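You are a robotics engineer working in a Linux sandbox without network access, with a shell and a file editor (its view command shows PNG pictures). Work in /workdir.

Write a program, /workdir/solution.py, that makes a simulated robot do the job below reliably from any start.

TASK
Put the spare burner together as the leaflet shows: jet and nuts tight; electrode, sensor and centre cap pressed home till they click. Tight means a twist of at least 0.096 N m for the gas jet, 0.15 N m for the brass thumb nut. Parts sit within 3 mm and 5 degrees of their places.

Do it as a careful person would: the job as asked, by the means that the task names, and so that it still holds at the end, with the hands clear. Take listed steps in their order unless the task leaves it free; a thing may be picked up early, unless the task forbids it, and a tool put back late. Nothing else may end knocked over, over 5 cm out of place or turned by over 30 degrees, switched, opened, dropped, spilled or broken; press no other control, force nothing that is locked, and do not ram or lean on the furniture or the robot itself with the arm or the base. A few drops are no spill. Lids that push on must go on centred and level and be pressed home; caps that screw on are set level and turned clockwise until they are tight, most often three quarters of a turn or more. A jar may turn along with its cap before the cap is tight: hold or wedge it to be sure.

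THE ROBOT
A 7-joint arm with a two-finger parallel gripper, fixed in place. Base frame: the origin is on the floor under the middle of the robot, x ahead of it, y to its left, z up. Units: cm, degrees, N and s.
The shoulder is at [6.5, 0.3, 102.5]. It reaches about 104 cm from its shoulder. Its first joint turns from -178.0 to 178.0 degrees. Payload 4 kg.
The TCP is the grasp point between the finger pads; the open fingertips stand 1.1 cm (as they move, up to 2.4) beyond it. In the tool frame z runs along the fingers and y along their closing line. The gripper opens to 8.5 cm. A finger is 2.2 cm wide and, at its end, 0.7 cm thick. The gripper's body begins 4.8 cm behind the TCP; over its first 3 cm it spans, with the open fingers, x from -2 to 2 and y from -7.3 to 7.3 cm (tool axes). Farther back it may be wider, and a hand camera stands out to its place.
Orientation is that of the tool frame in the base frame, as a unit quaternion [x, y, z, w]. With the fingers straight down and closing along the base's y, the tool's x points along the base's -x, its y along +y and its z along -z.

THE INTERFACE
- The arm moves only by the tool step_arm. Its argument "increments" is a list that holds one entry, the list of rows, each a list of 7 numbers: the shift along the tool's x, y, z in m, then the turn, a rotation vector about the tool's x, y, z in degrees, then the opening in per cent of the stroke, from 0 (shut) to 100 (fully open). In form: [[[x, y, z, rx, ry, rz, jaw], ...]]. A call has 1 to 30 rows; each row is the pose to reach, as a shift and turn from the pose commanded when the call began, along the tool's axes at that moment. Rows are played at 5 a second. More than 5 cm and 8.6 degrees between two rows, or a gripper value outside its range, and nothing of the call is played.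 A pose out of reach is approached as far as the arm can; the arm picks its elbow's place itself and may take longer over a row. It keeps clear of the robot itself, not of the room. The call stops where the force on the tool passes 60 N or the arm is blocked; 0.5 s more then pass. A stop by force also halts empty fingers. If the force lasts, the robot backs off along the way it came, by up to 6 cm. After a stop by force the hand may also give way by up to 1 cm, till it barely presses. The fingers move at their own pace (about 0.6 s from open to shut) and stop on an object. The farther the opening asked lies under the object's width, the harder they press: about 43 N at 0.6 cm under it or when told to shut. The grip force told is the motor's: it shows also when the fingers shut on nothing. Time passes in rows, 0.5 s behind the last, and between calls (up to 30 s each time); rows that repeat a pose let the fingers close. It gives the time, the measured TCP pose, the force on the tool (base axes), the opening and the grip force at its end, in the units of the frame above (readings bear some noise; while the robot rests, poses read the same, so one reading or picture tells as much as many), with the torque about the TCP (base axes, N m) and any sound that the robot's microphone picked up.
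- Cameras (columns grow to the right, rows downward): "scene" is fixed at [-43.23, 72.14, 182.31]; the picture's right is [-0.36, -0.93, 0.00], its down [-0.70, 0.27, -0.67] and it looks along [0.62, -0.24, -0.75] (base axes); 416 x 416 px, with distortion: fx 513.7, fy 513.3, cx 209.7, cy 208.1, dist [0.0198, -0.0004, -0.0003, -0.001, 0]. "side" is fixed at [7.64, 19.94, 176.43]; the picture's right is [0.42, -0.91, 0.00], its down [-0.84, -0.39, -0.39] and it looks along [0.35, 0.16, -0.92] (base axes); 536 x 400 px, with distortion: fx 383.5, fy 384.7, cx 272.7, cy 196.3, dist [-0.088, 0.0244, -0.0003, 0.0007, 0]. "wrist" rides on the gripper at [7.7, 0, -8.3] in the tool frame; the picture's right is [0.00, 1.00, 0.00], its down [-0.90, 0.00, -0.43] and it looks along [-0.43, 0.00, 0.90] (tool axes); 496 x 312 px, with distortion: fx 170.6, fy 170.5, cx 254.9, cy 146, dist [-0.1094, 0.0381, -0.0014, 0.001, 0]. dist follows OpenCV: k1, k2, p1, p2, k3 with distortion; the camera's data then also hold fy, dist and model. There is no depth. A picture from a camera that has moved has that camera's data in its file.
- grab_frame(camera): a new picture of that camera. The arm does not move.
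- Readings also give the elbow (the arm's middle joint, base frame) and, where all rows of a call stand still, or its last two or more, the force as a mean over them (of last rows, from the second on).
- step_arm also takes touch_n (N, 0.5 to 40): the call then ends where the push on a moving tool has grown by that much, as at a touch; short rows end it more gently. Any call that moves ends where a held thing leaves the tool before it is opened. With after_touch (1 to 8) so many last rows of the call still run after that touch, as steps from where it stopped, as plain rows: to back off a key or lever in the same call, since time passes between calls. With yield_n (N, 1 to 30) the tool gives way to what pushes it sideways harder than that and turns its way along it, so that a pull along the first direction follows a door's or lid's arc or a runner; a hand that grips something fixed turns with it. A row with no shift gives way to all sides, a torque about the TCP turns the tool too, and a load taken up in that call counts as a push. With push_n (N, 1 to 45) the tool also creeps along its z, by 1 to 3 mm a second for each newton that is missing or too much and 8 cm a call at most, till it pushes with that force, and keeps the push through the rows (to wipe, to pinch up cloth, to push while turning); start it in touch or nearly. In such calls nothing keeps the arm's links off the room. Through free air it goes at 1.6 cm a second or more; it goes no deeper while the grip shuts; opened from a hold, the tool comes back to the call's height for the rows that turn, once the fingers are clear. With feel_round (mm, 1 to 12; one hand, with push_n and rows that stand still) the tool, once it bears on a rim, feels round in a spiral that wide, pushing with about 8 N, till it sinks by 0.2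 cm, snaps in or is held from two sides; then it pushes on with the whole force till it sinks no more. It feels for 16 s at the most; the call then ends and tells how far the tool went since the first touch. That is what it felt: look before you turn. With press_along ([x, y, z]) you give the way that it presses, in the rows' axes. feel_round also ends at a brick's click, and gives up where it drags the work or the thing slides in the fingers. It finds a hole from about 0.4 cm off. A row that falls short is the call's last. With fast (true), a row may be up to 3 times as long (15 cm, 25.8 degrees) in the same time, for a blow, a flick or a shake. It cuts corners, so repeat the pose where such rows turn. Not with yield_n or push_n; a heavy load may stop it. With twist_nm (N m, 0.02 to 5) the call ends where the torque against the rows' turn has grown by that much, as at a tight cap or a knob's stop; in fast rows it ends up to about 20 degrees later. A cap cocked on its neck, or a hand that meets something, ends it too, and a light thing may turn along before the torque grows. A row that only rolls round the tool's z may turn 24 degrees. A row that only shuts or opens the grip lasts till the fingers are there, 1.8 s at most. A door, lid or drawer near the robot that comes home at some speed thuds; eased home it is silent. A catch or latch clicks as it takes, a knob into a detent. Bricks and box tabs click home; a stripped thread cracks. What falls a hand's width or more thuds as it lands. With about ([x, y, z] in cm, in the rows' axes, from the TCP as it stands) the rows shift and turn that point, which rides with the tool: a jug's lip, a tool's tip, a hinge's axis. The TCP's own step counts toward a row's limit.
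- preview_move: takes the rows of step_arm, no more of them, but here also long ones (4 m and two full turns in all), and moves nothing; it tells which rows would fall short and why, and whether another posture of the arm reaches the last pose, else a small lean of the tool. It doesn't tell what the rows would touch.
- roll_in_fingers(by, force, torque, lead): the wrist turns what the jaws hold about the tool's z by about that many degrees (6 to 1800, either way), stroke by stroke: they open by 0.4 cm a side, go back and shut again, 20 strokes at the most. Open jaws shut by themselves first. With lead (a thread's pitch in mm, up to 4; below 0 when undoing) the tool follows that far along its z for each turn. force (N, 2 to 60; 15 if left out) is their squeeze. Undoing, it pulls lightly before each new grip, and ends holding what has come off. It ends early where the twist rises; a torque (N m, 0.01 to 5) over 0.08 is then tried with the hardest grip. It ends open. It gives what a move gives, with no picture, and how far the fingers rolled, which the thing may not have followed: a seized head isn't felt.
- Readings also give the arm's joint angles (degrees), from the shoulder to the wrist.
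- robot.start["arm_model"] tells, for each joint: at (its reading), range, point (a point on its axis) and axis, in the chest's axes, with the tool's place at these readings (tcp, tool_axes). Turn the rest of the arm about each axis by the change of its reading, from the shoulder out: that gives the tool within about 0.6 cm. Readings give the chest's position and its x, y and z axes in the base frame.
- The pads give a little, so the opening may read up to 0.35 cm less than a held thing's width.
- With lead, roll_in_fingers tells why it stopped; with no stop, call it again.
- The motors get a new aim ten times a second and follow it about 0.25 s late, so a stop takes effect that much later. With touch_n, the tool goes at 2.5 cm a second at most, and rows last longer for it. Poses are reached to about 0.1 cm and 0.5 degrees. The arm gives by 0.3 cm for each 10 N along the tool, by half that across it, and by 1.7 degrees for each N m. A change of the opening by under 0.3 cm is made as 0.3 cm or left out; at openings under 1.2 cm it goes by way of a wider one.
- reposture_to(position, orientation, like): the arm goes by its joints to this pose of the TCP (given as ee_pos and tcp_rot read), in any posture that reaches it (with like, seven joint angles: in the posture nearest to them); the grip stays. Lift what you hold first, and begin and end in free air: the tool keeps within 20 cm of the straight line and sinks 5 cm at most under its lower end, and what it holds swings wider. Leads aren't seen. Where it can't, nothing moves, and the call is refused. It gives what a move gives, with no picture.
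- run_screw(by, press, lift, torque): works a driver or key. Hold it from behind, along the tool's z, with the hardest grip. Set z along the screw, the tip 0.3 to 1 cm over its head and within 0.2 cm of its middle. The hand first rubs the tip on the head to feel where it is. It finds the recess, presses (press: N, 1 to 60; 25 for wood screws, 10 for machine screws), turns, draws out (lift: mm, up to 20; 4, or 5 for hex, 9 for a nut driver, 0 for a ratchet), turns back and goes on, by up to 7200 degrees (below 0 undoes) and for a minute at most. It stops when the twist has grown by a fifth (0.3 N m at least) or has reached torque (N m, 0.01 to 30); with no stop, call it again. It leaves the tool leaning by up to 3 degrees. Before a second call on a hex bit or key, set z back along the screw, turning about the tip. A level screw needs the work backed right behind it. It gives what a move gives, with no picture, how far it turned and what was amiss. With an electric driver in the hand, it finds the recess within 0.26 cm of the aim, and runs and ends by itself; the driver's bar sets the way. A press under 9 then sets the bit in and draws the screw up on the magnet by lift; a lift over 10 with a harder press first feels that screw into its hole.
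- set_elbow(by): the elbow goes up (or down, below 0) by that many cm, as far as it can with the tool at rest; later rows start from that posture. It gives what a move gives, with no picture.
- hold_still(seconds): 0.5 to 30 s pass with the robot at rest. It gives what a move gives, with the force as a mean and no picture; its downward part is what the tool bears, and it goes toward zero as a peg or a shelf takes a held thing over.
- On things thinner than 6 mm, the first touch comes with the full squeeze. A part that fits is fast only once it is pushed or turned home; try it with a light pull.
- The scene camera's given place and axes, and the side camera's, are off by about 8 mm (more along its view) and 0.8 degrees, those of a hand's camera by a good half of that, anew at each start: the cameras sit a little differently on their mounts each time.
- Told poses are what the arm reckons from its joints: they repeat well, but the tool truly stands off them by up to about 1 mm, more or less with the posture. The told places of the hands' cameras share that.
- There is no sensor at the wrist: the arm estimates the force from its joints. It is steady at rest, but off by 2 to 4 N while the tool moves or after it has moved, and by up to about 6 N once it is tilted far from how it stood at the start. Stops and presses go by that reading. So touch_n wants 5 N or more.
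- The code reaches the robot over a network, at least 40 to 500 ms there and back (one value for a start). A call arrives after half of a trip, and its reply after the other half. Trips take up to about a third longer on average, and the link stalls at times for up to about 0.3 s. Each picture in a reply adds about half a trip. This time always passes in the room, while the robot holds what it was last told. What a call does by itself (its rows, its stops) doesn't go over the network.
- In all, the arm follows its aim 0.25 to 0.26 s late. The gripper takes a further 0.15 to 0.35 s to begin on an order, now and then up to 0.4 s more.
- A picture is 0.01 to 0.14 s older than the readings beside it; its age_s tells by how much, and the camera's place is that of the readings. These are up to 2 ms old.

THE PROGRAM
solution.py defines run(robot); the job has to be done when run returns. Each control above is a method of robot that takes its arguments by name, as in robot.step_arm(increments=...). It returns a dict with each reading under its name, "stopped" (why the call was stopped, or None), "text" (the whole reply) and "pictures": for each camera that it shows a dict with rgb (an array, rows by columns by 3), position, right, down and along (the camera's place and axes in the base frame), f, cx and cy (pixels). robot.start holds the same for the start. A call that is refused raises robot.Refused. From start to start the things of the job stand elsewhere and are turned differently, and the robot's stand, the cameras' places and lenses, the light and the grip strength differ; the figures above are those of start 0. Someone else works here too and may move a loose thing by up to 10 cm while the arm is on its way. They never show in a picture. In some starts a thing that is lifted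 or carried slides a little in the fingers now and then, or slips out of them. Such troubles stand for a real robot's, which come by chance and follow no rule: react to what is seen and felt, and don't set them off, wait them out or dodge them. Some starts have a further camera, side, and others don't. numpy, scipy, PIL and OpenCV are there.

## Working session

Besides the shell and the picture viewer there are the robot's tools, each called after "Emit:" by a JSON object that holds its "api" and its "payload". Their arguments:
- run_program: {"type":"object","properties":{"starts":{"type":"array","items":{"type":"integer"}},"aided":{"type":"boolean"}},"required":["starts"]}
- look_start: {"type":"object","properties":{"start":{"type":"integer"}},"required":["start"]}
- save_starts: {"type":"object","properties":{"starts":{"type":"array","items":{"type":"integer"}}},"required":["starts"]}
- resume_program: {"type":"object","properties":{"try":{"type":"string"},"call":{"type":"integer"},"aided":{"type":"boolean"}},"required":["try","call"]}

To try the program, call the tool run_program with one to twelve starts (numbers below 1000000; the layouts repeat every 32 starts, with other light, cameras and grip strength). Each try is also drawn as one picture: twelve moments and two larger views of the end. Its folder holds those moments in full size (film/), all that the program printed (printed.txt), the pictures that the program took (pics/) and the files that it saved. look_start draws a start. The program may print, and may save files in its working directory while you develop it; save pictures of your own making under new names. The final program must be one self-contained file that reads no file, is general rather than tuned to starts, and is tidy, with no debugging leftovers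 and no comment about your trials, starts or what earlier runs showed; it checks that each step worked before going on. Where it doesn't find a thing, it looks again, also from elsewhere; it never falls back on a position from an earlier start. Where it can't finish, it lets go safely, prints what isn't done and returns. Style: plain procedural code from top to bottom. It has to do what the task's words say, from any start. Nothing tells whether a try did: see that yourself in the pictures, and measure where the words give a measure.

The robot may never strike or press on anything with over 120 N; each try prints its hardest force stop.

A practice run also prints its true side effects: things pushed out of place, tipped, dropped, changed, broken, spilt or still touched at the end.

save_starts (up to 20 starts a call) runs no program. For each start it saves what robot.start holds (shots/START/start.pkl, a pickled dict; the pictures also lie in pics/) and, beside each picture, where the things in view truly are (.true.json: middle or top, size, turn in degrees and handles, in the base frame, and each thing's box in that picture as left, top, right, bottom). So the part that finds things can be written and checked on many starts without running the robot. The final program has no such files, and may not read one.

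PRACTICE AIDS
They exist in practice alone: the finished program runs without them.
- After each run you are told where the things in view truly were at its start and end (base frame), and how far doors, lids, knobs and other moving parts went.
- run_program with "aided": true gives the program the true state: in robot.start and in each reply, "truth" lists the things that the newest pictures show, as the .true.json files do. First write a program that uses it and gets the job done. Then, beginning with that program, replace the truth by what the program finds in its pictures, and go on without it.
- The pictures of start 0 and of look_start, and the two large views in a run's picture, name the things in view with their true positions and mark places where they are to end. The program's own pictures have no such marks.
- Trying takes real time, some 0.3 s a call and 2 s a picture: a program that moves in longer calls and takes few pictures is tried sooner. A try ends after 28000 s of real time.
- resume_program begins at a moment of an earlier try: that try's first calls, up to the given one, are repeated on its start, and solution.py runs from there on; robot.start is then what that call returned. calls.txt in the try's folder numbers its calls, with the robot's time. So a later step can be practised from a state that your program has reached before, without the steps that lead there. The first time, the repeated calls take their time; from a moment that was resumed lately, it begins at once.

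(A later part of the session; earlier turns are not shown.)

Emit:
{"api": "run_program", "payload": {"starts": [92,93,94,95,96,97,98,99,200,201,202,203], "aided": true}}

```text
start 92: the program ran to its end; ended at 905 s after 442 calls; force stops 0; side effects: none; picture: runs/030_start92/film.png
truly, at the start (base frame, cm): air sleeve middle [66.2, 46.3, 75.4], turned 94.0 degrees; burner ring middle [21.4, 63.9, 75.5], turned 35.0 degrees; spark guard middle [40.7, 29.7, 77.1], turned 49.0 degrees; gas jet middle [59.3, 49.8, 74.9], turned -95.0 degrees; centre cap middle [31.4, 21.9, 74.7], turned 82.0 degrees; spark electrode middle [52.6, 43.7, 77.0], turned -39.0 degrees; flame sensor middle [57.0, 40.1, 77.1], turned -39.0 degrees; brass thumb nut middle [3.2, 54.7, 75.1], turned -125.0 degrees; brass thumb nut middle [8.9, 48.0, 75.1], turned 94.0 degrees; lamp board middle [-4.5, 76.3, 74.8], turned -45.0 degrees; burner pan middle [34.7, 48.4, 76.5], turned -45.0 degrees; pink filter middle [5.8, 86.6, 74.6], turned -45.0 degrees; black thumb nut middle [-18.9, 78.7, 74.8], turned -45.0 degrees
truly, at the end (base frame, cm): air sleeve middle [34.7, 48.3, 76.3], turned 50.0 degrees; burner ring middle [34.6, 48.3, 79.3], turned -45.0 degrees; spark guard middle [29.2, 42.9, 78.0], turned 34.0 degrees; gas jet middle [34.7, 48.3, 76.4], turned -164.0 degrees; centre cap middle [34.6, 48.3, 80.9], turned -173.0 degrees; spark electrode middle [29.2, 42.8, 78.0], turned -55.0 degrees; flame sensor middle [40.2, 53.8, 78.1], turned -55.0 degrees; brass thumb nut middle [40.5, 42.5, 79.2], turned -153.0 degrees; brass thumb nut middle [28.9, 54.1, 79.2], turned 77.0 degrees; burner pan middle [34.7, 48.3, 76.5], turned -45.0 degrees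; probe holder middle [54.8, 41.9, 75.0], turned -39.0 degrees; burner leaflet middle [38.9, 78.0, 87.3], turned -45.0 degrees

start 93: the program ran to its end; ended at 986 s after 490 calls; force stops 0; side effects: none; picture: runs/030_start93/film.png
truly, at the start (base frame, cm): air sleeve middle [55.4, 50.0, 75.4], turned -32.0 degrees; burner ring middle [16.2, 63.9, 75.5], turned 43.0 degrees; spark guard middle [52.1, 29.0, 77.1], turned -83.0 degrees; gas jet middle [39.0, 16.2, 74.9], turned 95.0 degrees; centre cap middle [33.4, 28.0, 74.7], turned 59.0 degrees; spark electrode middle [53.4, 41.8, 77.0], turned -52.0 degrees; flame sensor middle [56.9, 37.4, 77.1], turned -52.0 degrees; brass thumb nut middle [4.6, 48.2, 75.1], turned 17.0 degrees; brass thumb nut middle [14.2, 49.5, 75.1], turned -24.0 degrees; burner pan middle [34.7, 48.4, 76.5], turned -45.0 degrees; probe holder middle [55.2, 39.6, 75.0], turned -52.0 degrees; burner leaflet middle [38.9, 78.0, 87.3], turned -45.0 degrees
truly, at the end (base frame, cm): air sleeve middle [34.9, 48.4, 76.3], turned -17.0 degrees; burner ring middle [34.8, 48.4, 79.3], turned -45.0 degrees; spark guard middle [29.3, 42.8, 78.0], turned -99.0 degrees; centre cap middle [34.8, 48.4, 80.9], turned 59.0 degrees; spark electrode middle [29.3, 42.9, 78.0], turned -37.0 degrees; flame sensor middle [40.4, 53.9, 78.1], turned -53.0 degrees; brass thumb nut middle [29.1, 54.2, 79.2], turned 2.0 degrees; brass thumb nut middle [40.7, 42.5, 79.2], turned -50.0 degrees; burner pan middle [34.9, 48.4, 76.5], turned -45.0 degrees; probe holder middle [55.2, 39.6, 75.0], turned -52.0 degrees; burner leaflet middle [38.9, 78.0, 87.3], turned -45.0 degrees

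start 94: the program ran to its end; ended at 905 s after 444 calls; force stops 0; side effects: none; picture: runs/030_start94/film.png
truly, at the start (base frame, cm): air sleeve middle [58.8, 40.4, 75.4], turned 37.0 degrees; burner ring middle [16.3, 68.2, 75.5], turned 64.0 degrees; spark guard middle [33.4, 33.8, 77.1], turned -102.0 degrees; gas jet middle [26.2, 32.9, 74.9], turned -136.0 degrees; centre cap middle [43.0, 27.6, 74.7], turned -131.0 degrees; spark electrode middle [52.8, 55.4, 77.0], turned -23.0 degrees; flame sensor middle [58.0, 53.2, 77.1], turned -23.0 degrees; brass thumb nut middle [35.7, 24.3, 75.1], turned -135.0 degrees; brass thumb nut middle [16.4, 43.8, 75.1], turned -32.0 degrees; burner pan middle [34.7, 53.4, 76.5], turned -45.0 degrees
truly, at the end (base frame, cm): air sleeve middle [34.8, 53.4, 76.3], turned 67.0 degrees; burner ring middle [34.7, 53.4, 79.3], turned -45.0 degrees; spark guard middle [29.2, 47.9, 78.0], turned -132.0 degrees; gas jet middle [34.7, 53.4, 76.4], turned -165.0 degrees; centre cap middle [34.7, 53.4, 80.9], turned -41.0 degrees; spark electrode middle [29.2, 47.9, 78.0], turned 23.0 degrees; flame sensor middle [40.2, 58.9, 78.1], turned -5.0 degrees; brass thumb nut middle [40.6, 47.6, 79.2], turned -166.0 degrees; brass thumb nut middle [28.9, 59.2, 79.2], turned -43.0 degrees; burner pan middle [34.7, 53.4, 76.5], turned -45.0 degrees; probe holder middle [55.4, 54.3, 75.0], turned -23.0 degrees; burner leaflet middle [38.9, 83.0, 87.3], turned -45.0 degrees

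start 95: the program ran to its end; ended at 1021 s after 440 calls; force stops 0; side effects: none; picture: runs/030_start95/film.png
truly, at the start (base frame, cm): air sleeve middle [59.8, 34.9, 75.4], turned -43.0 degrees; burner ring middle [27.6, 68.4, 75.5], turned 73.0 degrees; spark guard middle [49.7, 24.0, 77.1], turned 110.0 degrees; gas jet middle [43.5, 24.8, 74.9], turned 126.0 degrees; centre cap middle [49.9, 33.0, 74.7], turned -37.0 degrees; spark electrode middle [67.1, 49.2, 77.0], turned -82.0 degrees; flame sensor middle [67.9, 43.7, 77.1], turned -82.0 degrees; brass thumb nut middle [24.8, 54.2, 75.1], turned -128.0 degrees; brass thumb nut middle [24.7, 49.1, 75.1], turned 171.0 degrees
truly, at the end (base frame, cm): air sleeve middle [44.8, 53.3, 76.3], turned -44.0 degrees; burner ring middle [44.8, 53.3, 79.3], turned -45.0 degrees; spark guard middle [39.3, 47.8, 78.0], turned 109.0 degrees; gas jet middle [44.8, 53.4, 76.4], turned 75.0 degrees; centre cap middle [44.8, 53.3, 80.9], turned -4.0 degrees; spark electrode middle [39.2, 47.8, 78.0], turned -82.0 degrees; flame sensor middle [50.3, 58.9, 78.1], turned -69.0 degrees; brass thumb nut middle [50.5, 47.5, 79.2], turned -170.0 degrees; brass thumb nut middle [39.0, 59.2, 79.2], turned 169.0 degrees; burner pan middle [44.8, 53.4, 76.5], turned -45.0 degrees; probe holder middle [67.5, 46.4, 75.0], turned -82.0 degrees; burner leaflet middle [48.9, 83.0, 87.3], turned -45.0 degrees

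start 96: the program ran to its end; ended at 897 s after 431 calls; force stops 0; side effects: none; picture: runs/030_start96/film.png
truly, at the start (base frame, cm): air sleeve middle [64.0, 45.5, 75.4], turned 147.0 degrees; burner ring middle [21.5, 63.2, 75.5], turned 30.0 degrees; spark guard middle [38.5, 25.9, 77.1], turned 32.0 degrees; gas jet middle [20.0, 46.4, 74.9], turned -160.0 degrees; centre cap middle [49.1, 19.7, 74.7], turned -156.0 degrees; spark electrode middle [57.8, 38.5, 77.0], turned -9.0 degrees; flame sensor middle [63.3, 37.6, 77.1], turned -9.0 degrees; brass thumb nut middle [18.8, 40.0, 75.1], turned -175.0 degrees; brass thumb nut middle [55.9, 29.4, 75.1], turned 164.0 degrees; burner pan middle [39.7, 48.4, 76.5], turned -45.0 degrees; probe holder middle [60.6, 38.0, 75.0], turned -9.0 degrees
truly, at the end (base frame, cm): air sleeve middle [39.7, 48.4, 76.3], turned 163.0 degrees; burner ring middle [39.7, 48.4, 79.3], turned -45.0 degrees; spark guard middle [34.2, 42.8, 78.0], turned 78.0 degrees; gas jet middle [39.7, 48.4, 76.4], turned -164.0 degrees; centre cap middle [39.7, 48.4, 80.9], turned -156.0 degrees; spark electrode middle [34.2, 42.9, 78.0], turned -9.0 degrees; flame sensor middle [45.2, 53.9, 78.1], turned -7.0 degrees; brass thumb nut middle [33.9, 54.2, 79.2], turned -177.0 degrees; brass thumb nut middle [45.5, 42.6, 79.2], turned -133.0 degrees; burner pan middle [39.7, 48.4, 76.5], turned -45.0 degrees; probe holder middle [60.6, 38.0, 75.0], turned -9.0 degrees; burner leaflet middle [43.9, 78.0, 87.3], turned -45.0 degrees

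start 97: the program ran to its end; ended at 1138 s after 625 calls; force stops 0; side effects: none; picture: runs/030_start97/film.png
truly, at the start (base frame, cm): air sleeve middle [29.7, 34.6, 75.4], turned -179.0 degrees; burner ring middle [25.3, 67.7, 75.5], turned 50.0 degrees; spark guard middle [44.4, 23.4, 77.1], turned 71.0 degrees; gas jet middle [61.4, 38.1, 74.9], turned 83.0 degrees; centre cap middle [39.1, 33.5, 74.7], turned 21.0 degrees; spark electrode middle [60.7, 55.6, 77.0], turned -14.0 degrees; flame sensor middle [66.1, 54.2, 77.1], turned -14.0 degrees; brass thumb nut middle [19.4, 43.6, 75.1], turned -121.0 degrees; brass thumb nut middle [17.7, 52.8, 75.1], turned -88.0 degrees; burner pan middle [39.7, 53.4, 76.5], turned -45.0 degrees
truly, at the end (base frame, cm): air sleeve middle [39.6, 53.4, 76.3], turned -180.0 degrees; burner ring middle [39.6, 53.4, 79.3], turned -45.0 degrees; spark guard middle [34.1, 47.9, 78.0], turned 24.0 degrees; gas jet middle [39.7, 53.4, 76.4], turned 90.0 degrees; centre cap middle [39.6, 53.4, 80.9], turned 21.0 degrees; spark electrode middle [34.2, 47.9, 78.0], turned -13.0 degrees; flame sensor middle [45.2, 58.9, 78.1], turned -4.0 degrees; brass thumb nut middle [33.9, 59.2, 79.2], turned -111.0 degrees; brass thumb nut middle [45.5, 47.6, 79.2], turned -111.0 degrees; burner pan middle [39.7, 53.4, 76.5], turned -45.0 degrees; probe holder middle [63.3, 54.9, 75.0], turned -14.0 degrees; burner leaflet middle [43.9, 83.0, 87.3], turned -45.0 degrees

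start 98: the program ran to its end; ended at 911 s after 441 calls; force stops 0; side effects: none; picture: runs/030_start98/film.png
truly, at the start (base frame, cm): air sleeve middle [51.3, 16.9, 75.4], turned 20.0 degrees; burner ring middle [24.8, 53.0, 75.5], turned 50.0 degrees; spark guard middle [58.0, 23.2, 77.1], turned 82.0 degrees; gas jet middle [33.2, 19.3, 74.9], turned 171.0 degrees; centre cap middle [46.9, 10.5, 74.7], turned 0.0 degrees; spark electrode middle [58.1, 38.2, 77.0], turned -77.0 degrees; flame sensor middle [59.4, 32.8, 77.1], turned -77.0 degrees; brass thumb nut middle [44.9, 18.1, 75.1], turned -35.0 degrees; brass thumb nut middle [37.3, 13.1, 75.1], turned 147.0 degrees; burner pan middle [39.7, 38.4, 76.5], turned -45.0 degrees; probe holder middle [58.7, 35.5, 75.0], turned -77.0 degrees
truly, at the end (base frame, cm): air sleeve middle [39.8, 38.4, 76.3], turned 5.0 degrees; burner ring middle [39.8, 38.3, 79.3], turned -45.0 degrees; spark guard middle [34.3, 32.8, 78.0], turned 83.0 degrees; gas jet middle [39.7, 38.4, 76.4], turned 165.0 degrees; centre cap middle [39.8, 38.3, 80.9], turned 14.0 degrees; spark electrode middle [34.2, 32.9, 78.0], turned -77.0 degrees; flame sensor middle [45.3, 43.9, 78.1], turned -62.0 degrees; brass thumb nut middle [45.5, 32.6, 79.2], turned -63.0 degrees; brass thumb nut middle [34.0, 44.2, 79.2], turned -168.0 degrees; burner pan middle [39.7, 38.4, 76.5], turned -45.0 degrees; probe holder middle [58.7, 35.5, 75.0], turned -76.0 degrees; burner leaflet middle [43.9, 68.0, 87.3], turned -45.0 degrees

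start 99: the program ran to its end; ended at 1109 s after 536 calls; force stops 0; side effects: none; picture: runs/030_start99/film.png
truly, at the start (base frame, cm): air sleeve middle [44.3, -12.1, 75.4], turned -156.0 degrees; burner ring middle [53.3, 32.1, 75.5], turned -19.0 degrees; spark guard middle [69.7, -2.6, 77.1], turned -22.0 degrees; gas jet middle [31.7, 1.8, 74.9], turned 71.0 degrees; centre cap middle [34.0, -13.5, 74.7], turned 31.0 degrees; spark electrode middle [62.4, -8.0, 77.0], turned -77.0 degrees; flame sensor middle [63.7, -13.4, 77.1], turned -77.0 degrees; brass thumb nut middle [34.5, -4.6, 75.1], turned 175.0 degrees; brass thumb nut middle [37.1, 30.4, 75.1], turned 155.0 degrees; probe holder middle [63.1, -10.7, 75.0], turned -77.0 degrees
truly, at the end (base frame, cm): air sleeve middle [51.6, 9.6, 76.3], turned -97.0 degrees; burner ring middle [51.7, 9.7, 79.3], turned -90.0 degrees; spark guard middle [43.8, 9.7, 78.0], turned -24.0 degrees; gas jet middle [51.7, 9.7, 76.4], turned 75.0 degrees; centre cap middle [51.7, 9.7, 80.9], turned 46.0 degrees; spark electrode middle [43.9, 9.7, 78.0], turned -71.0 degrees; flame sensor middle [59.5, 9.6, 78.1], turned -73.0 degrees; brass thumb nut middle [51.7, 1.5, 79.2], turned 170.0 degrees; brass thumb nut middle [51.7, 17.9, 79.2], turned 123.0 degrees; burner pan middle [51.7, 9.7, 76.5], turned -90.0 degrees; probe holder middle [63.1, -10.7, 75.0], turned -77.0 degrees; burner leaflet middle [75.6, 27.7, 87.3], turned -90.0 degrees

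start 200: the program ran to its end; ended at 926 s after 452 calls; force stops 0; side effects: none; picture: runs/030_start200/film.png
truly, at the start (base frame, cm): air sleeve middle [42.4, 27.1, 75.4], turned 127.0 degrees; burner ring middle [15.7, 65.0, 75.5], turned 47.0 degrees; spark guard middle [35.2, 18.2, 77.1], turned 121.0 degrees; gas jet middle [48.2, 26.6, 74.9], turned -117.0 degrees; centre cap middle [32.0, 28.4, 74.7], turned -144.0 degrees; spark electrode middle [47.4, 48.8, 77.0], turned -58.0 degrees; flame sensor middle [50.4, 44.0, 77.1], turned -58.0 degrees; brass thumb nut middle [24.1, 24.7, 75.1], turned -49.0 degrees; brass thumb nut middle [6.3, 46.4, 75.1], turned 18.0 degrees; probe holder middle [48.9, 46.4, 75.0], turned -58.0 degrees; burner pan middle [29.7, 48.4, 76.5], turned -45.0 degrees
truly, at the end (base frame, cm): air sleeve middle [29.7, 48.4, 76.3], turned -142.0 degrees; burner ring middle [29.7, 48.4, 79.3], turned -45.0 degrees; spark guard middle [24.2, 43.0, 78.0], turned 121.0 degrees; centre cap middle [29.7, 48.4, 80.9], turned -129.0 degrees; spark electrode middle [24.2, 42.9, 78.0], turned -43.0 degrees; flame sensor middle [35.2, 53.9, 78.1], turned -42.0 degrees; brass thumb nut middle [23.9, 54.2, 79.2], turned -4.0 degrees; brass thumb nut middle [35.5, 42.6, 79.2], turned 24.0 degrees; burner pan middle [29.7, 48.4, 76.5], turned -45.0 degrees; probe holder middle [48.8, 46.4, 75.0], turned -58.0 degrees; burner leaflet middle [33.9, 78.0, 87.3], turned -45.0 degrees

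start 201: the program ran to its end; ended at 974 s after 455 calls; force stops 0; side effects: none; picture: runs/030_start201/film.png
truly, at the start (base frame, cm): air sleeve middle [55.1, 24.1, 75.4], turned 179.0 degrees; burner ring middle [33.0, 58.8, 75.5], turned 44.0 degrees; spark guard middle [47.0, 19.9, 77.1], turned 129.0 degrees; gas jet middle [37.4, 26.7, 74.9], turned -56.0 degrees; centre cap middle [56.8, 13.3, 74.7], turned -120.0 degrees; spark electrode middle [73.3, 39.6, 77.0], turned -72.0 degrees; flame sensor middle [75.0, 34.3, 77.1], turned -72.0 degrees; brass thumb nut middle [29.7, 43.0, 75.1], turned -165.0 degrees; brass thumb nut middle [21.5, 40.0, 75.1], turned -100.0 degrees; burner pan middle [49.7, 43.4, 76.5], turned -45.0 degrees
truly, at the end (base frame, cm): air sleeve middle [49.8, 43.3, 76.3], turned 164.0 degrees; burner ring middle [49.7, 43.3, 79.3], turned -45.0 degrees; spark guard middle [44.2, 37.8, 78.0], turned -171.0 degrees; centre cap middle [49.7, 43.3, 80.9], turned -105.0 degrees; spark electrode middle [44.2, 37.9, 78.0], turned -72.0 degrees; flame sensor middle [55.3, 48.9, 78.1], turned -72.0 degrees; brass thumb nut middle [44.0, 49.2, 79.2], turned -154.0 degrees; brass thumb nut middle [55.5, 37.5, 79.2], turned -99.0 degrees; burner pan middle [49.8, 43.4, 76.5], turned -45.0 degrees; probe holder middle [74.2, 37.0, 75.0], turned -72.0 degrees; burner leaflet middle [53.9, 73.0, 87.3], turned -45.0 degrees

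start 202: the program ran to its end; ended at 1349 s after 566 calls; force stops 0; side effects: none; picture: runs/030_start202/film.png
truly, at the start (base frame, cm): air sleeve middle [49.0, 26.8, 75.4], turned 175.0 degrees; burner ring middle [25.8, 69.7, 75.5], turned 44.0 degrees; spark guard middle [61.7, 55.8, 77.1], turned 139.0 degrees; gas jet middle [21.1, 40.5, 74.9], turned -140.0 degrees; centre cap middle [40.2, 28.3, 74.7], turned 17.0 degrees; spark electrode middle [57.9, 46.7, 77.0], turned -41.0 degrees; flame sensor middle [62.1, 43.0, 77.1], turned -41.0 degrees; brass thumb nut middle [12.0, 51.6, 75.1], turned 63.0 degrees; brass thumb nut middle [21.7, 49.7, 75.1], turned -72.0 degrees
truly, at the end (base frame, cm): air sleeve middle [39.8, 53.5, 76.3], turned 174.0 degrees; burner ring middle [39.8, 53.5, 79.3], turned -45.0 degrees; spark guard middle [34.2, 47.9, 78.0], turned 130.0 degrees; gas jet middle [39.7, 53.5, 76.4], turned -135.0 degrees; centre cap middle [39.8, 53.5, 80.9], turned 32.0 degrees; spark electrode middle [34.2, 48.0, 78.0], turned -41.0 degrees; flame sensor middle [45.2, 59.0, 78.1], turned 166.0 degrees; brass thumb nut middle [45.5, 47.6, 79.2], turned 33.0 degrees; brass thumb nut middle [33.9, 59.3, 79.2], turned -66.0 degrees; burner pan middle [39.7, 53.5, 76.5], turned -45.0 degrees; probe holder middle [60.0, 44.9, 75.0], turned -41.0 degrees; burner leaflet middle [43.9, 83.0, 87.3], turned -45.0 degrees

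start 203: the program ran to its end; ended at 1249 s after 731 calls; force stops 0; side effects: none; picture: runs/030_start203/film.png
truly, at the start (base frame, cm): air sleeve middle [54.2, 37.5, 75.4], turned 73.0 degrees; burner ring middle [21.6, 68.6, 75.5], turned 45.0 degrees; spark guard middle [40.7, 34.9, 77.1], turned -151.0 degrees; gas jet middle [32.6, 28.0, 74.9], turned -179.0 degrees; centre cap middle [42.2, 28.1, 74.7], turned -31.0 degrees; spark electrode middle [52.4, 49.7, 77.0], turned -58.0 degrees; flame sensor middle [55.4, 45.0, 77.1], turned -58.0 degrees; brass thumb nut middle [4.4, 64.8, 75.1], turned 41.0 degrees; brass thumb nut middle [15.0, 52.1, 75.1], turned -177.0 degrees; burner pan middle [34.7, 53.4, 76.5], turned -45.0 degrees; probe holder middle [53.9, 47.4, 75.0], turned -58.0 degrees
truly, at the end (base frame, cm): air sleeve middle [34.2, 52.9, 76.3], turned 83.0 degrees; burner ring middle [34.2, 52.8, 79.3], turned -50.0 degrees; spark guard middle [28.2, 47.8, 78.0], turned -170.0 degrees; gas jet middle [34.2, 52.9, 76.4], turned 175.0 degrees; centre cap middle [34.2, 52.8, 80.9], turned 99.0 degrees; spark electrode middle [28.2, 47.9, 78.0], turned -46.0 degrees; flame sensor middle [40.2, 57.9, 78.1], turned -70.0 degrees; brass thumb nut middle [28.9, 59.2, 79.2], turned 18.0 degrees; brass thumb nut middle [39.5, 46.6, 79.2], turned -120.0 degrees; burner pan middle [34.2, 52.9, 76.5], turned -50.0 degrees; probe holder middle [53.8, 47.4, 75.0], turned -58.0 degrees; burner leaflet middle [38.9, 83.0, 87.3], turned -45.0 degrees
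```

```bash
cd /workdir; python3 dev/s.py 030 | sed 's/ lean[^ ]*//g' | cut -c1-330
```

```text
030_start92 tall |jet S f1 |sleeve f2 |electrode f2 p1 |sensor f2 p1 |ring f2 |nut f1 |nut f1 |cap f2 p1 |guard f2 OK 905.4
030_start93 tall |jet S f1 |sleeve f2 |electrode f2 p1 |sensor f2 p1 |ring f2 |nut f1 |nut pick_up! S f1 |cap f4 p1 |guard f2 OK 986.0
030_start94 tall |jet S f2 |sleeve f2 |electrode f2 p1 |sensor f2 p1 |ring f2 |nut f1 |nut f1 |cap f2 p1 |guard f2 OK 904.7
030_start95 tall |jet S f2 |sleeve f2 |electrode f2 p1 |sensor f2 p1 |ring f2 |nut f1 |nut f1 |cap f1 p1 |guard f2 OK 1021.0
030_start96 tall |jet S f1 |sleeve f2 |electrode f2 p1 |sensor f2 p1 |ring f2 |nut f1 |nut f1 |cap f2 p1 |guard f2 OK 897.0
030_start97 tall |jet S f3 |sleeve f4 |electrode f2 p1 |sensor f2 p1 |ring f2 |nut f1 |nut f1 |cap SLIP carry_over! S rest0 f2 p0 |guard SLIP carry_over! S rest0 f2 OK 1137.7
030_start98 tall |jet S f2 |sleeve f2 |electrode f2 p1 |sensor f2 p1 |ring f2 |nut f1 |nut f1 |cap f1 p1 |guard f2 OK 910.9
030_start99 tall |jet S f1 |sleeve f2 |electrode f2 p1 |sensor f2 p2 |ring f2 |nut SLIP carry_over! rest0 f1 |nut S rest0 f1 |cap f2 p1 |guard f2 OK 1108.8
030_start200 tall |jet S f1 |sleeve f2 |electrode f3 p1 |sensor f2 p1 |ring f2 |nut f1 |nut f1 |cap f2 p1 |guard f2 OK 926.3
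030_start201 tall |jet S f1 |sleeve f2 |electrode f2 p1 |sensor f2 p1 |ring f2 |nut f1 |nut f1 |cap f2 p1 |guard f2 OK 974.2
030_start202 tall |jet S f1 |sleeve f2 |electrode f2 p1 |sensor noplace set_down rest90 f3 p1 |ring f2 |nut f1 |nut f1 |cap f2 p1 |guard SLIP carry_over! S rest0 f2 OK 1349.0
030_start203 tall |jet S f3 |sleeve f2 |electrode f3 p1 |sensor f2 p2 |ring f2 |nut f1 |nut SLIP carry_over! S rest180 noplace set_down rest90 noplace set_down rest0 f5! PANMOVED f3 |cap f1 p1 |guard f5 OK 1249.0
```

```bash
cd /workdir; grep -E "^>>|^==|^     |heard|stopped" runs/030_start203/log.txt | grep -vE "^>> (sink|lower_onto|support pan|choose_placing|choose_grip )" | cut -c1-230 | awk 'NR>0' | sed -n 1,200p | grep -nE "False|==|survey|resting|set_down|pan_has_moved  -> True" | cut -c1-220 | grep -v "pan_has_moved  -> False" | head -60
```

```text
3:== ('gas jet', 0, 0)
5:>> survey  -> None 
32:== ('air sleeve', 0, 0)
46:== ('spark electrode', -7.8, 0)
61:== ('flame sensor', 7.8, 0)
75:== ('burner ring', 0, 0)
90:== ('brass thumb nut', 0, 8.2)
110:== ('brass thumb nut', 0, -8.2)
116:>> carry_over  -> False 
118:>> survey  -> None 
122:>> resting  -> brass thumb nut@[18.69 54.19 76.17] ax[ 0.  0. -1.] yaw-180.0 TRUE [18.7, 54.2, 75.1] yaw 53.0 tilt 180
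128:>> set_down  -> None 
129:>> resting  -> brass thumb nut@[15.13 55.03 75.23] ax[-0.61  0.79  0.  ] yaw127.5 TRUE [14.4, 55.9, 75.2] yaw 36.0 tilt 90
135:>> set_down  -> None 
136:>> resting  -> brass thumb nut@[15.17 54.93 74.  ] ax[0. 0. 1.] yaw-0.0 TRUE [15.2, 55.0, 75.1] yaw -76.0 tilt 0
145:>> feel_into_place  -> False 
148:>> pan_has_moved  -> True [34.18 52.81 40.51]
162:== ('centre cap', 0, 0)
176:== ('spark guard', -7.8, 0)
```

```bash
cd /workdir; awk '/resting  -> brass thumb nut@\[15.17/,/== \(.centre cap/' runs/030_start203/log.txt | cut -c1-200 | grep -vE "set_elbow|travel t=" | awk '{ if ($2=="sink") {n++; if (n%3) next} print }' | head -90
```

```text
>> resting  -> brass thumb nut@[15.17 54.93 74.  ] ax[0. 0. 1.] yaw-0.0 TRUE [15.2, 55.0, 75.1] yaw -76.0 tilt 0
>> choose_grip  -> [[ 15.17  54.93  76.93 120.     0.  ], 0.17] 
  #538 pic[68] pick_up
>> choose_grip  -> [[ 15.17  54.9   76.93 120.     0.  ], 0.02] 
>> support brass thumb nut 1 0.62
  #541 pic[69] pick_up
>> support brass thumb nut 1 0.58
  #542 descend t=884.4 p=[15.16, 55.0, 76.93] h=119.9 F=[0.2, 1.6, 0.1] o=3.92 g=0.1 q3,7=4,42 
  #543 set_fingers t=885.8 p=[15.17, 55.02, 76.96] h=119.9 F=[0.3, 1.7, 0.4] o=2.32 g=26.4 q3,7=4,42 
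>> close_on  -> True 
>> pick_up [brass thumb nut@[15.15 54.97 74.  ] ax[0. 0. 1.] yaw-0.0] -> True TRUE [15.2, 55.0, 75.1] yaw -83.0 tilt 0
>> choose_placing  -> [[ 40.45  47.57  81.7  120.22   0.  ], 0.07] 
  #544 carry_over t=887.0 p=[15.19, 55.0, 78.93] h=119.9 F=[-0.9, 1.9, -2.5] o=2.32 g=26.6 q3,7=4,42 
>> carry_over  -> True 
  #548 pic[70] put_on
>> blank_out  -> None brass thumb nut@[40.52 47.59 82.29] ax[-0.01 -0.    1.  ] yaw0.5 mid [40.51 47.59 83.37] TRUE [40.5, 47.6, 82.8] yaw -82.0 tilt 0
>> support pan 1 0.64
>> pan_has_moved  -> False [34.64 53.28 45.32]
>> choose_placing  -> [[ 40.45  47.54  81.7  120.32   0.  ], 0.07] 
>> carry_over  -> True 
  #551 descend t=895.8 p=[40.38, 47.58, 82.87] h=120.4 F=[0.4, 1.3, 1.3] o=2.32 g=26.4 q3,7=3,68 
  #552 lower_onto t=896.5 p=[40.41, 47.58, 82.94] h=120.4 F=[0.5, 0.9, 0.9] o=2.32 g=26.6 q3,7=3,68 
  #555 sink t=898.9 p=[40.44, 47.51, 82.52] h=120.4 F=[0.5, 0.3, 1.2] o=2.32 g=27.4 q3,7=3,68 
  #558 sink t=901.3 p=[40.44, 47.55, 82.25] h=120.4 F=[1.4, 2.3, 2.2] o=2.32 g=26.5 q3,7=3,68 
>> sink [[-0.03  0.    2.96], [40.47 47.51 78.5 ], 5] -> [40.47 47.53 79.29] 
>> lower_onto  -> 5.29 
  #561 feel_into_place t=903.8 p=[40.39, 47.43, 82.26] h=120.4 F=[2.2, 3.6, -6.5] o=2.32 g=26.8 q3,7=3,68 
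  #562 lower_onto t=904.8 p=[40.28, 47.36, 82.42] h=120.3 F=[2.9, 2.0, -0.5] o=2.32 g=27.0 q3,7=3,68 
  #565 sink t=907.2 p=[40.26, 47.33, 82.38] h=120.2 F=[6.3, 3.8, 3.5] o=2.32 g=26.8 q3,7=3,68 
  #568 sink t=909.6 p=[40.27, 47.32, 82.42] h=120.3 F=[6.4, 5.8, -1.7] o=2.32 g=27.0 q3,7=3,68 
>> lower_onto  -> 5.42 
  #569 feel_into_place t=910.6 p=[39.7, 47.09, 82.92] h=120.3 F=[-0.6, 0.8, -1.2] o=2.32 g=26.7 q3,7=3,68 
  #570 lower_onto t=911.4 p=[40.46, 47.53, 82.96] h=120.3 F=[-0.4, 0.7, -0.9] o=2.32 g=26.7 q3,7=2,68 
  #572 sink t=913.1 p=[40.45, 47.55, 82.71] h=120.3 F=[-0.3, 0.4, -0.2] o=2.32 g=27.2 q3,7=2,68 
  #575 sink t=915.5 p=[40.46, 47.53, 82.57] h=120.3 F=[-1.7, -1.1, 5.1] o=2.32 g=27.0 q3,7=2,68 
>> sink [[-0.03 -0.    3.38], [40.47 47.51 78.5 ], 5] -> [40.45 47.5  79.18] 
>> lower_onto  -> 5.18 
  #578 feel_into_place t=934.3 p=[40.22, 47.01, 82.25] h=118.9 F=[11.4, 3.9, 4.7] o=2.32 g=26.9 q3,7=2,67 ['the tool went since the first touch: [-0.22, -0.44, -0.16]']
>> feel_into_place  -> False 
>> choose_placing  -> [[ 40.46  47.54  82.12 120.32   0.  ], 0.06] 
  #579 carry_over t=935.7 p=[39.25, 47.0, 83.63] h=119.5 F=[-1.8, 2.2, -2.1] o=2.32 g=26.6 q3,7=2,68 
>> carry_over  -> True 
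  #583 pic[71] put_on
>> blank_out  -> None brass thumb nut@[40.51 47.52 82.22] ax[-0. -0.  1.] yaw0.2 mid [40.51 47.52 83.3 ] TRUE [40.5, 47.5, 83.1] yaw -83.0 tilt 2
>> support pan 1 0.63
>> pan_has_moved  -> True [34.18 52.81 40.51]
>> choose_placing  -> [[ 39.49  46.61  82.12 115.51   0.  ], 0.06] 
>> carry_over  -> True 
  #586 pic[72] put_on
>> blank_out  -> None brass thumb nut@[39.52 46.54 82.16] ax[-0.  0.  1.] yaw-4.6 mid [39.51 46.54 83.25] TRUE [39.5, 46.6, 83.1] yaw -88.0 tilt 2
>> support pan 1 0.64
>> pan_has_moved  -> False [34.16 52.81 40.45]
>> choose_placing  -> [[ 39.47  46.6   82.12 115.45   0.  ], 0.05] 
>> carry_over  -> True 
  #589 descend t=944.2 p=[39.42, 46.69, 83.24] h=115.3 F=[-1.1, 2.1, -0.4] o=2.32 g=26.6 q3,7=3,63 
  #590 lower_onto t=945.0 p=[39.42, 46.69, 83.28] h=115.3 F=[-1.2, 2.0, -0.4] o=2.32 g=27.3 q3,7=3,63 
  #593 sink t=947.4 p=[39.5, 46.62, 82.78] h=115.3 F=[-1.4, 1.9, 0.8] o=2.32 g=26.4 q3,7=3,63 
  #596 sink t=949.9 p=[39.48, 46.65, 82.41] h=115.3 F=[-0.5, 2.9, 1.0] o=2.32 g=26.9 q3,7=3,63 
>> sink [[-0.03 -0.    3.38], [39.48 46.57 78.5 ], 5] -> [39.49 46.63 78.94] 
>> lower_onto  -> 4.94 
  #599 feel_into_place t=952.5 p=[39.44, 46.57, 82.54] h=115.7 F=[0.0, 3.3, 0.5] o=2.32 g=26.6 q3,7=2,63 
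  #600 lower_onto t=953.3 p=[38.98, 46.39, 82.62] h=115.8 F=[-0.2, 2.8, 0.7] o=2.32 g=26.5 q3,7=2,63 
>> sink [[-0.03 -0.    3.38], [39.03 46.36 78.75], 5] -> [39.01 46.36 79.24] 
>> lower_onto  -> 5.24 
  #603 feel_into_place t=955.9 p=[39.07, 46.38, 83.03] h=115.3 F=[-1.3, 2.2, -1.9] o=2.32 g=27.1 q3,7=2,62 
  #604 lower_onto t=956.7 p=[39.48, 46.66, 82.99] h=115.3 F=[-2.3, 2.1, -1.2] o=2.32 g=26.5 q3,7=2,62 
  #607 sink t=959.0 p=[39.47, 46.65, 82.64] h=115.3 F=[-2.0, 1.4, -0.2] o=2.32 g=27.3 q3,7=2,62 
  #610 sink t=961.4 p=[39.47, 46.61, 82.31] h=115.2 F=[-2.0, 1.1, 2.6] o=2.32 g=26.5 q3,7=2,62 
>> sink [[-0.03 -0.    3.62], [39.48 46.57 78.5 ], 5] -> [39.5  46.58 78.69] 
>> lower_onto  -> 4.69 
>> feel_into_place  -> True 
  #613 set_fingers t=964.4 p=[39.42, 46.56, 82.22] h=115.5 F=[-0.5, 2.8, -1.1] o=3.95 g=0.0 q3,7=2,63 
  #614 let_go t=965.6 p=[39.44, 46.55, 84.36] h=115.5 F=[0.1, 1.0, -1.1] o=3.95 g=0.0 q3,7=4,63 
>> choose_grip  -> [[ 39.5   46.58  82.27 115.26   0.  ], 0.05] 
  #617 descend t=968.8 p=[39.45, 46.57, 82.24] h=115.0 F=[-0.4, 2.0, 2.5] o=3.95 g=0.1 q3,7=3,63 
  #618 set_fingers t=970.3 p=[39.48, 46.59, 82.35] h=115.0 F=[0.6, 2.4, 2.0] o=2.32 g=27.1 q3,7=3,63 
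>> close_on  -> True 
>> grip_on_place  -> True 
  #619 roll_in_fingers t=1033.1 p=[39.49, 46.62, 82.2] h=225.2 F=[-0.5, 1.3, -0.7] o=3.56 g=0.1 q3,7=39,-166 ['fingers rolled: 970.0', 'strokes: 6']
  #620 roll_in_fingers t=1103.5 p=[39.43, 46.57, 82.01] h=224.6 F=[-1.1, 0.4, 1.1] o=3.56 g=0.1 q3,7=37,-168 ['fingers rolled: 900.0', 'strokes: 6']
  #621 roll_in_fingers t=1142.9 p=[39.45, 46.59, 81.97] h=-53.9 F=[-0.9, 1.6, 1.4] o=3.56 g=0.0 q3,7=17,-98 ['fingers rolled: 335.0', 'strokes: 4', 'stopped: the twist at the wrist rose to the torque 
  #622 set_fingers t=1143.9 p=[39.47, 46.62, 81.99] h=-53.9 F=[-0.9, 1.7, 1.3] o=3.84 g=0.2 q3,7=17,-99 
  #623 let_go t=1145.1 p=[39.48, 46.56, 83.97] h=-53.9 F=[-0.5, 1.7, -1.5] o=3.84 g=0.0 q3,7=17,-99 
>> screw_tight  -> [True, 0.96] 
  #624 pic[73] seen_on_place<make_fast
>> support brass thumb nut 1 0.63
>> seen_on_place [[brass thumb nut, 0, -8.20]] -> brass thumb nut@[39.38 46.67 77.95] ax[0. 0. 1.] yaw130.4 TRUE [39.5, 46.6, 79.2] yaw -120.0 tilt 0
>> make_fast  -> True 
>> carry_out  -> None 
== ('centre cap', 0, 0)
```

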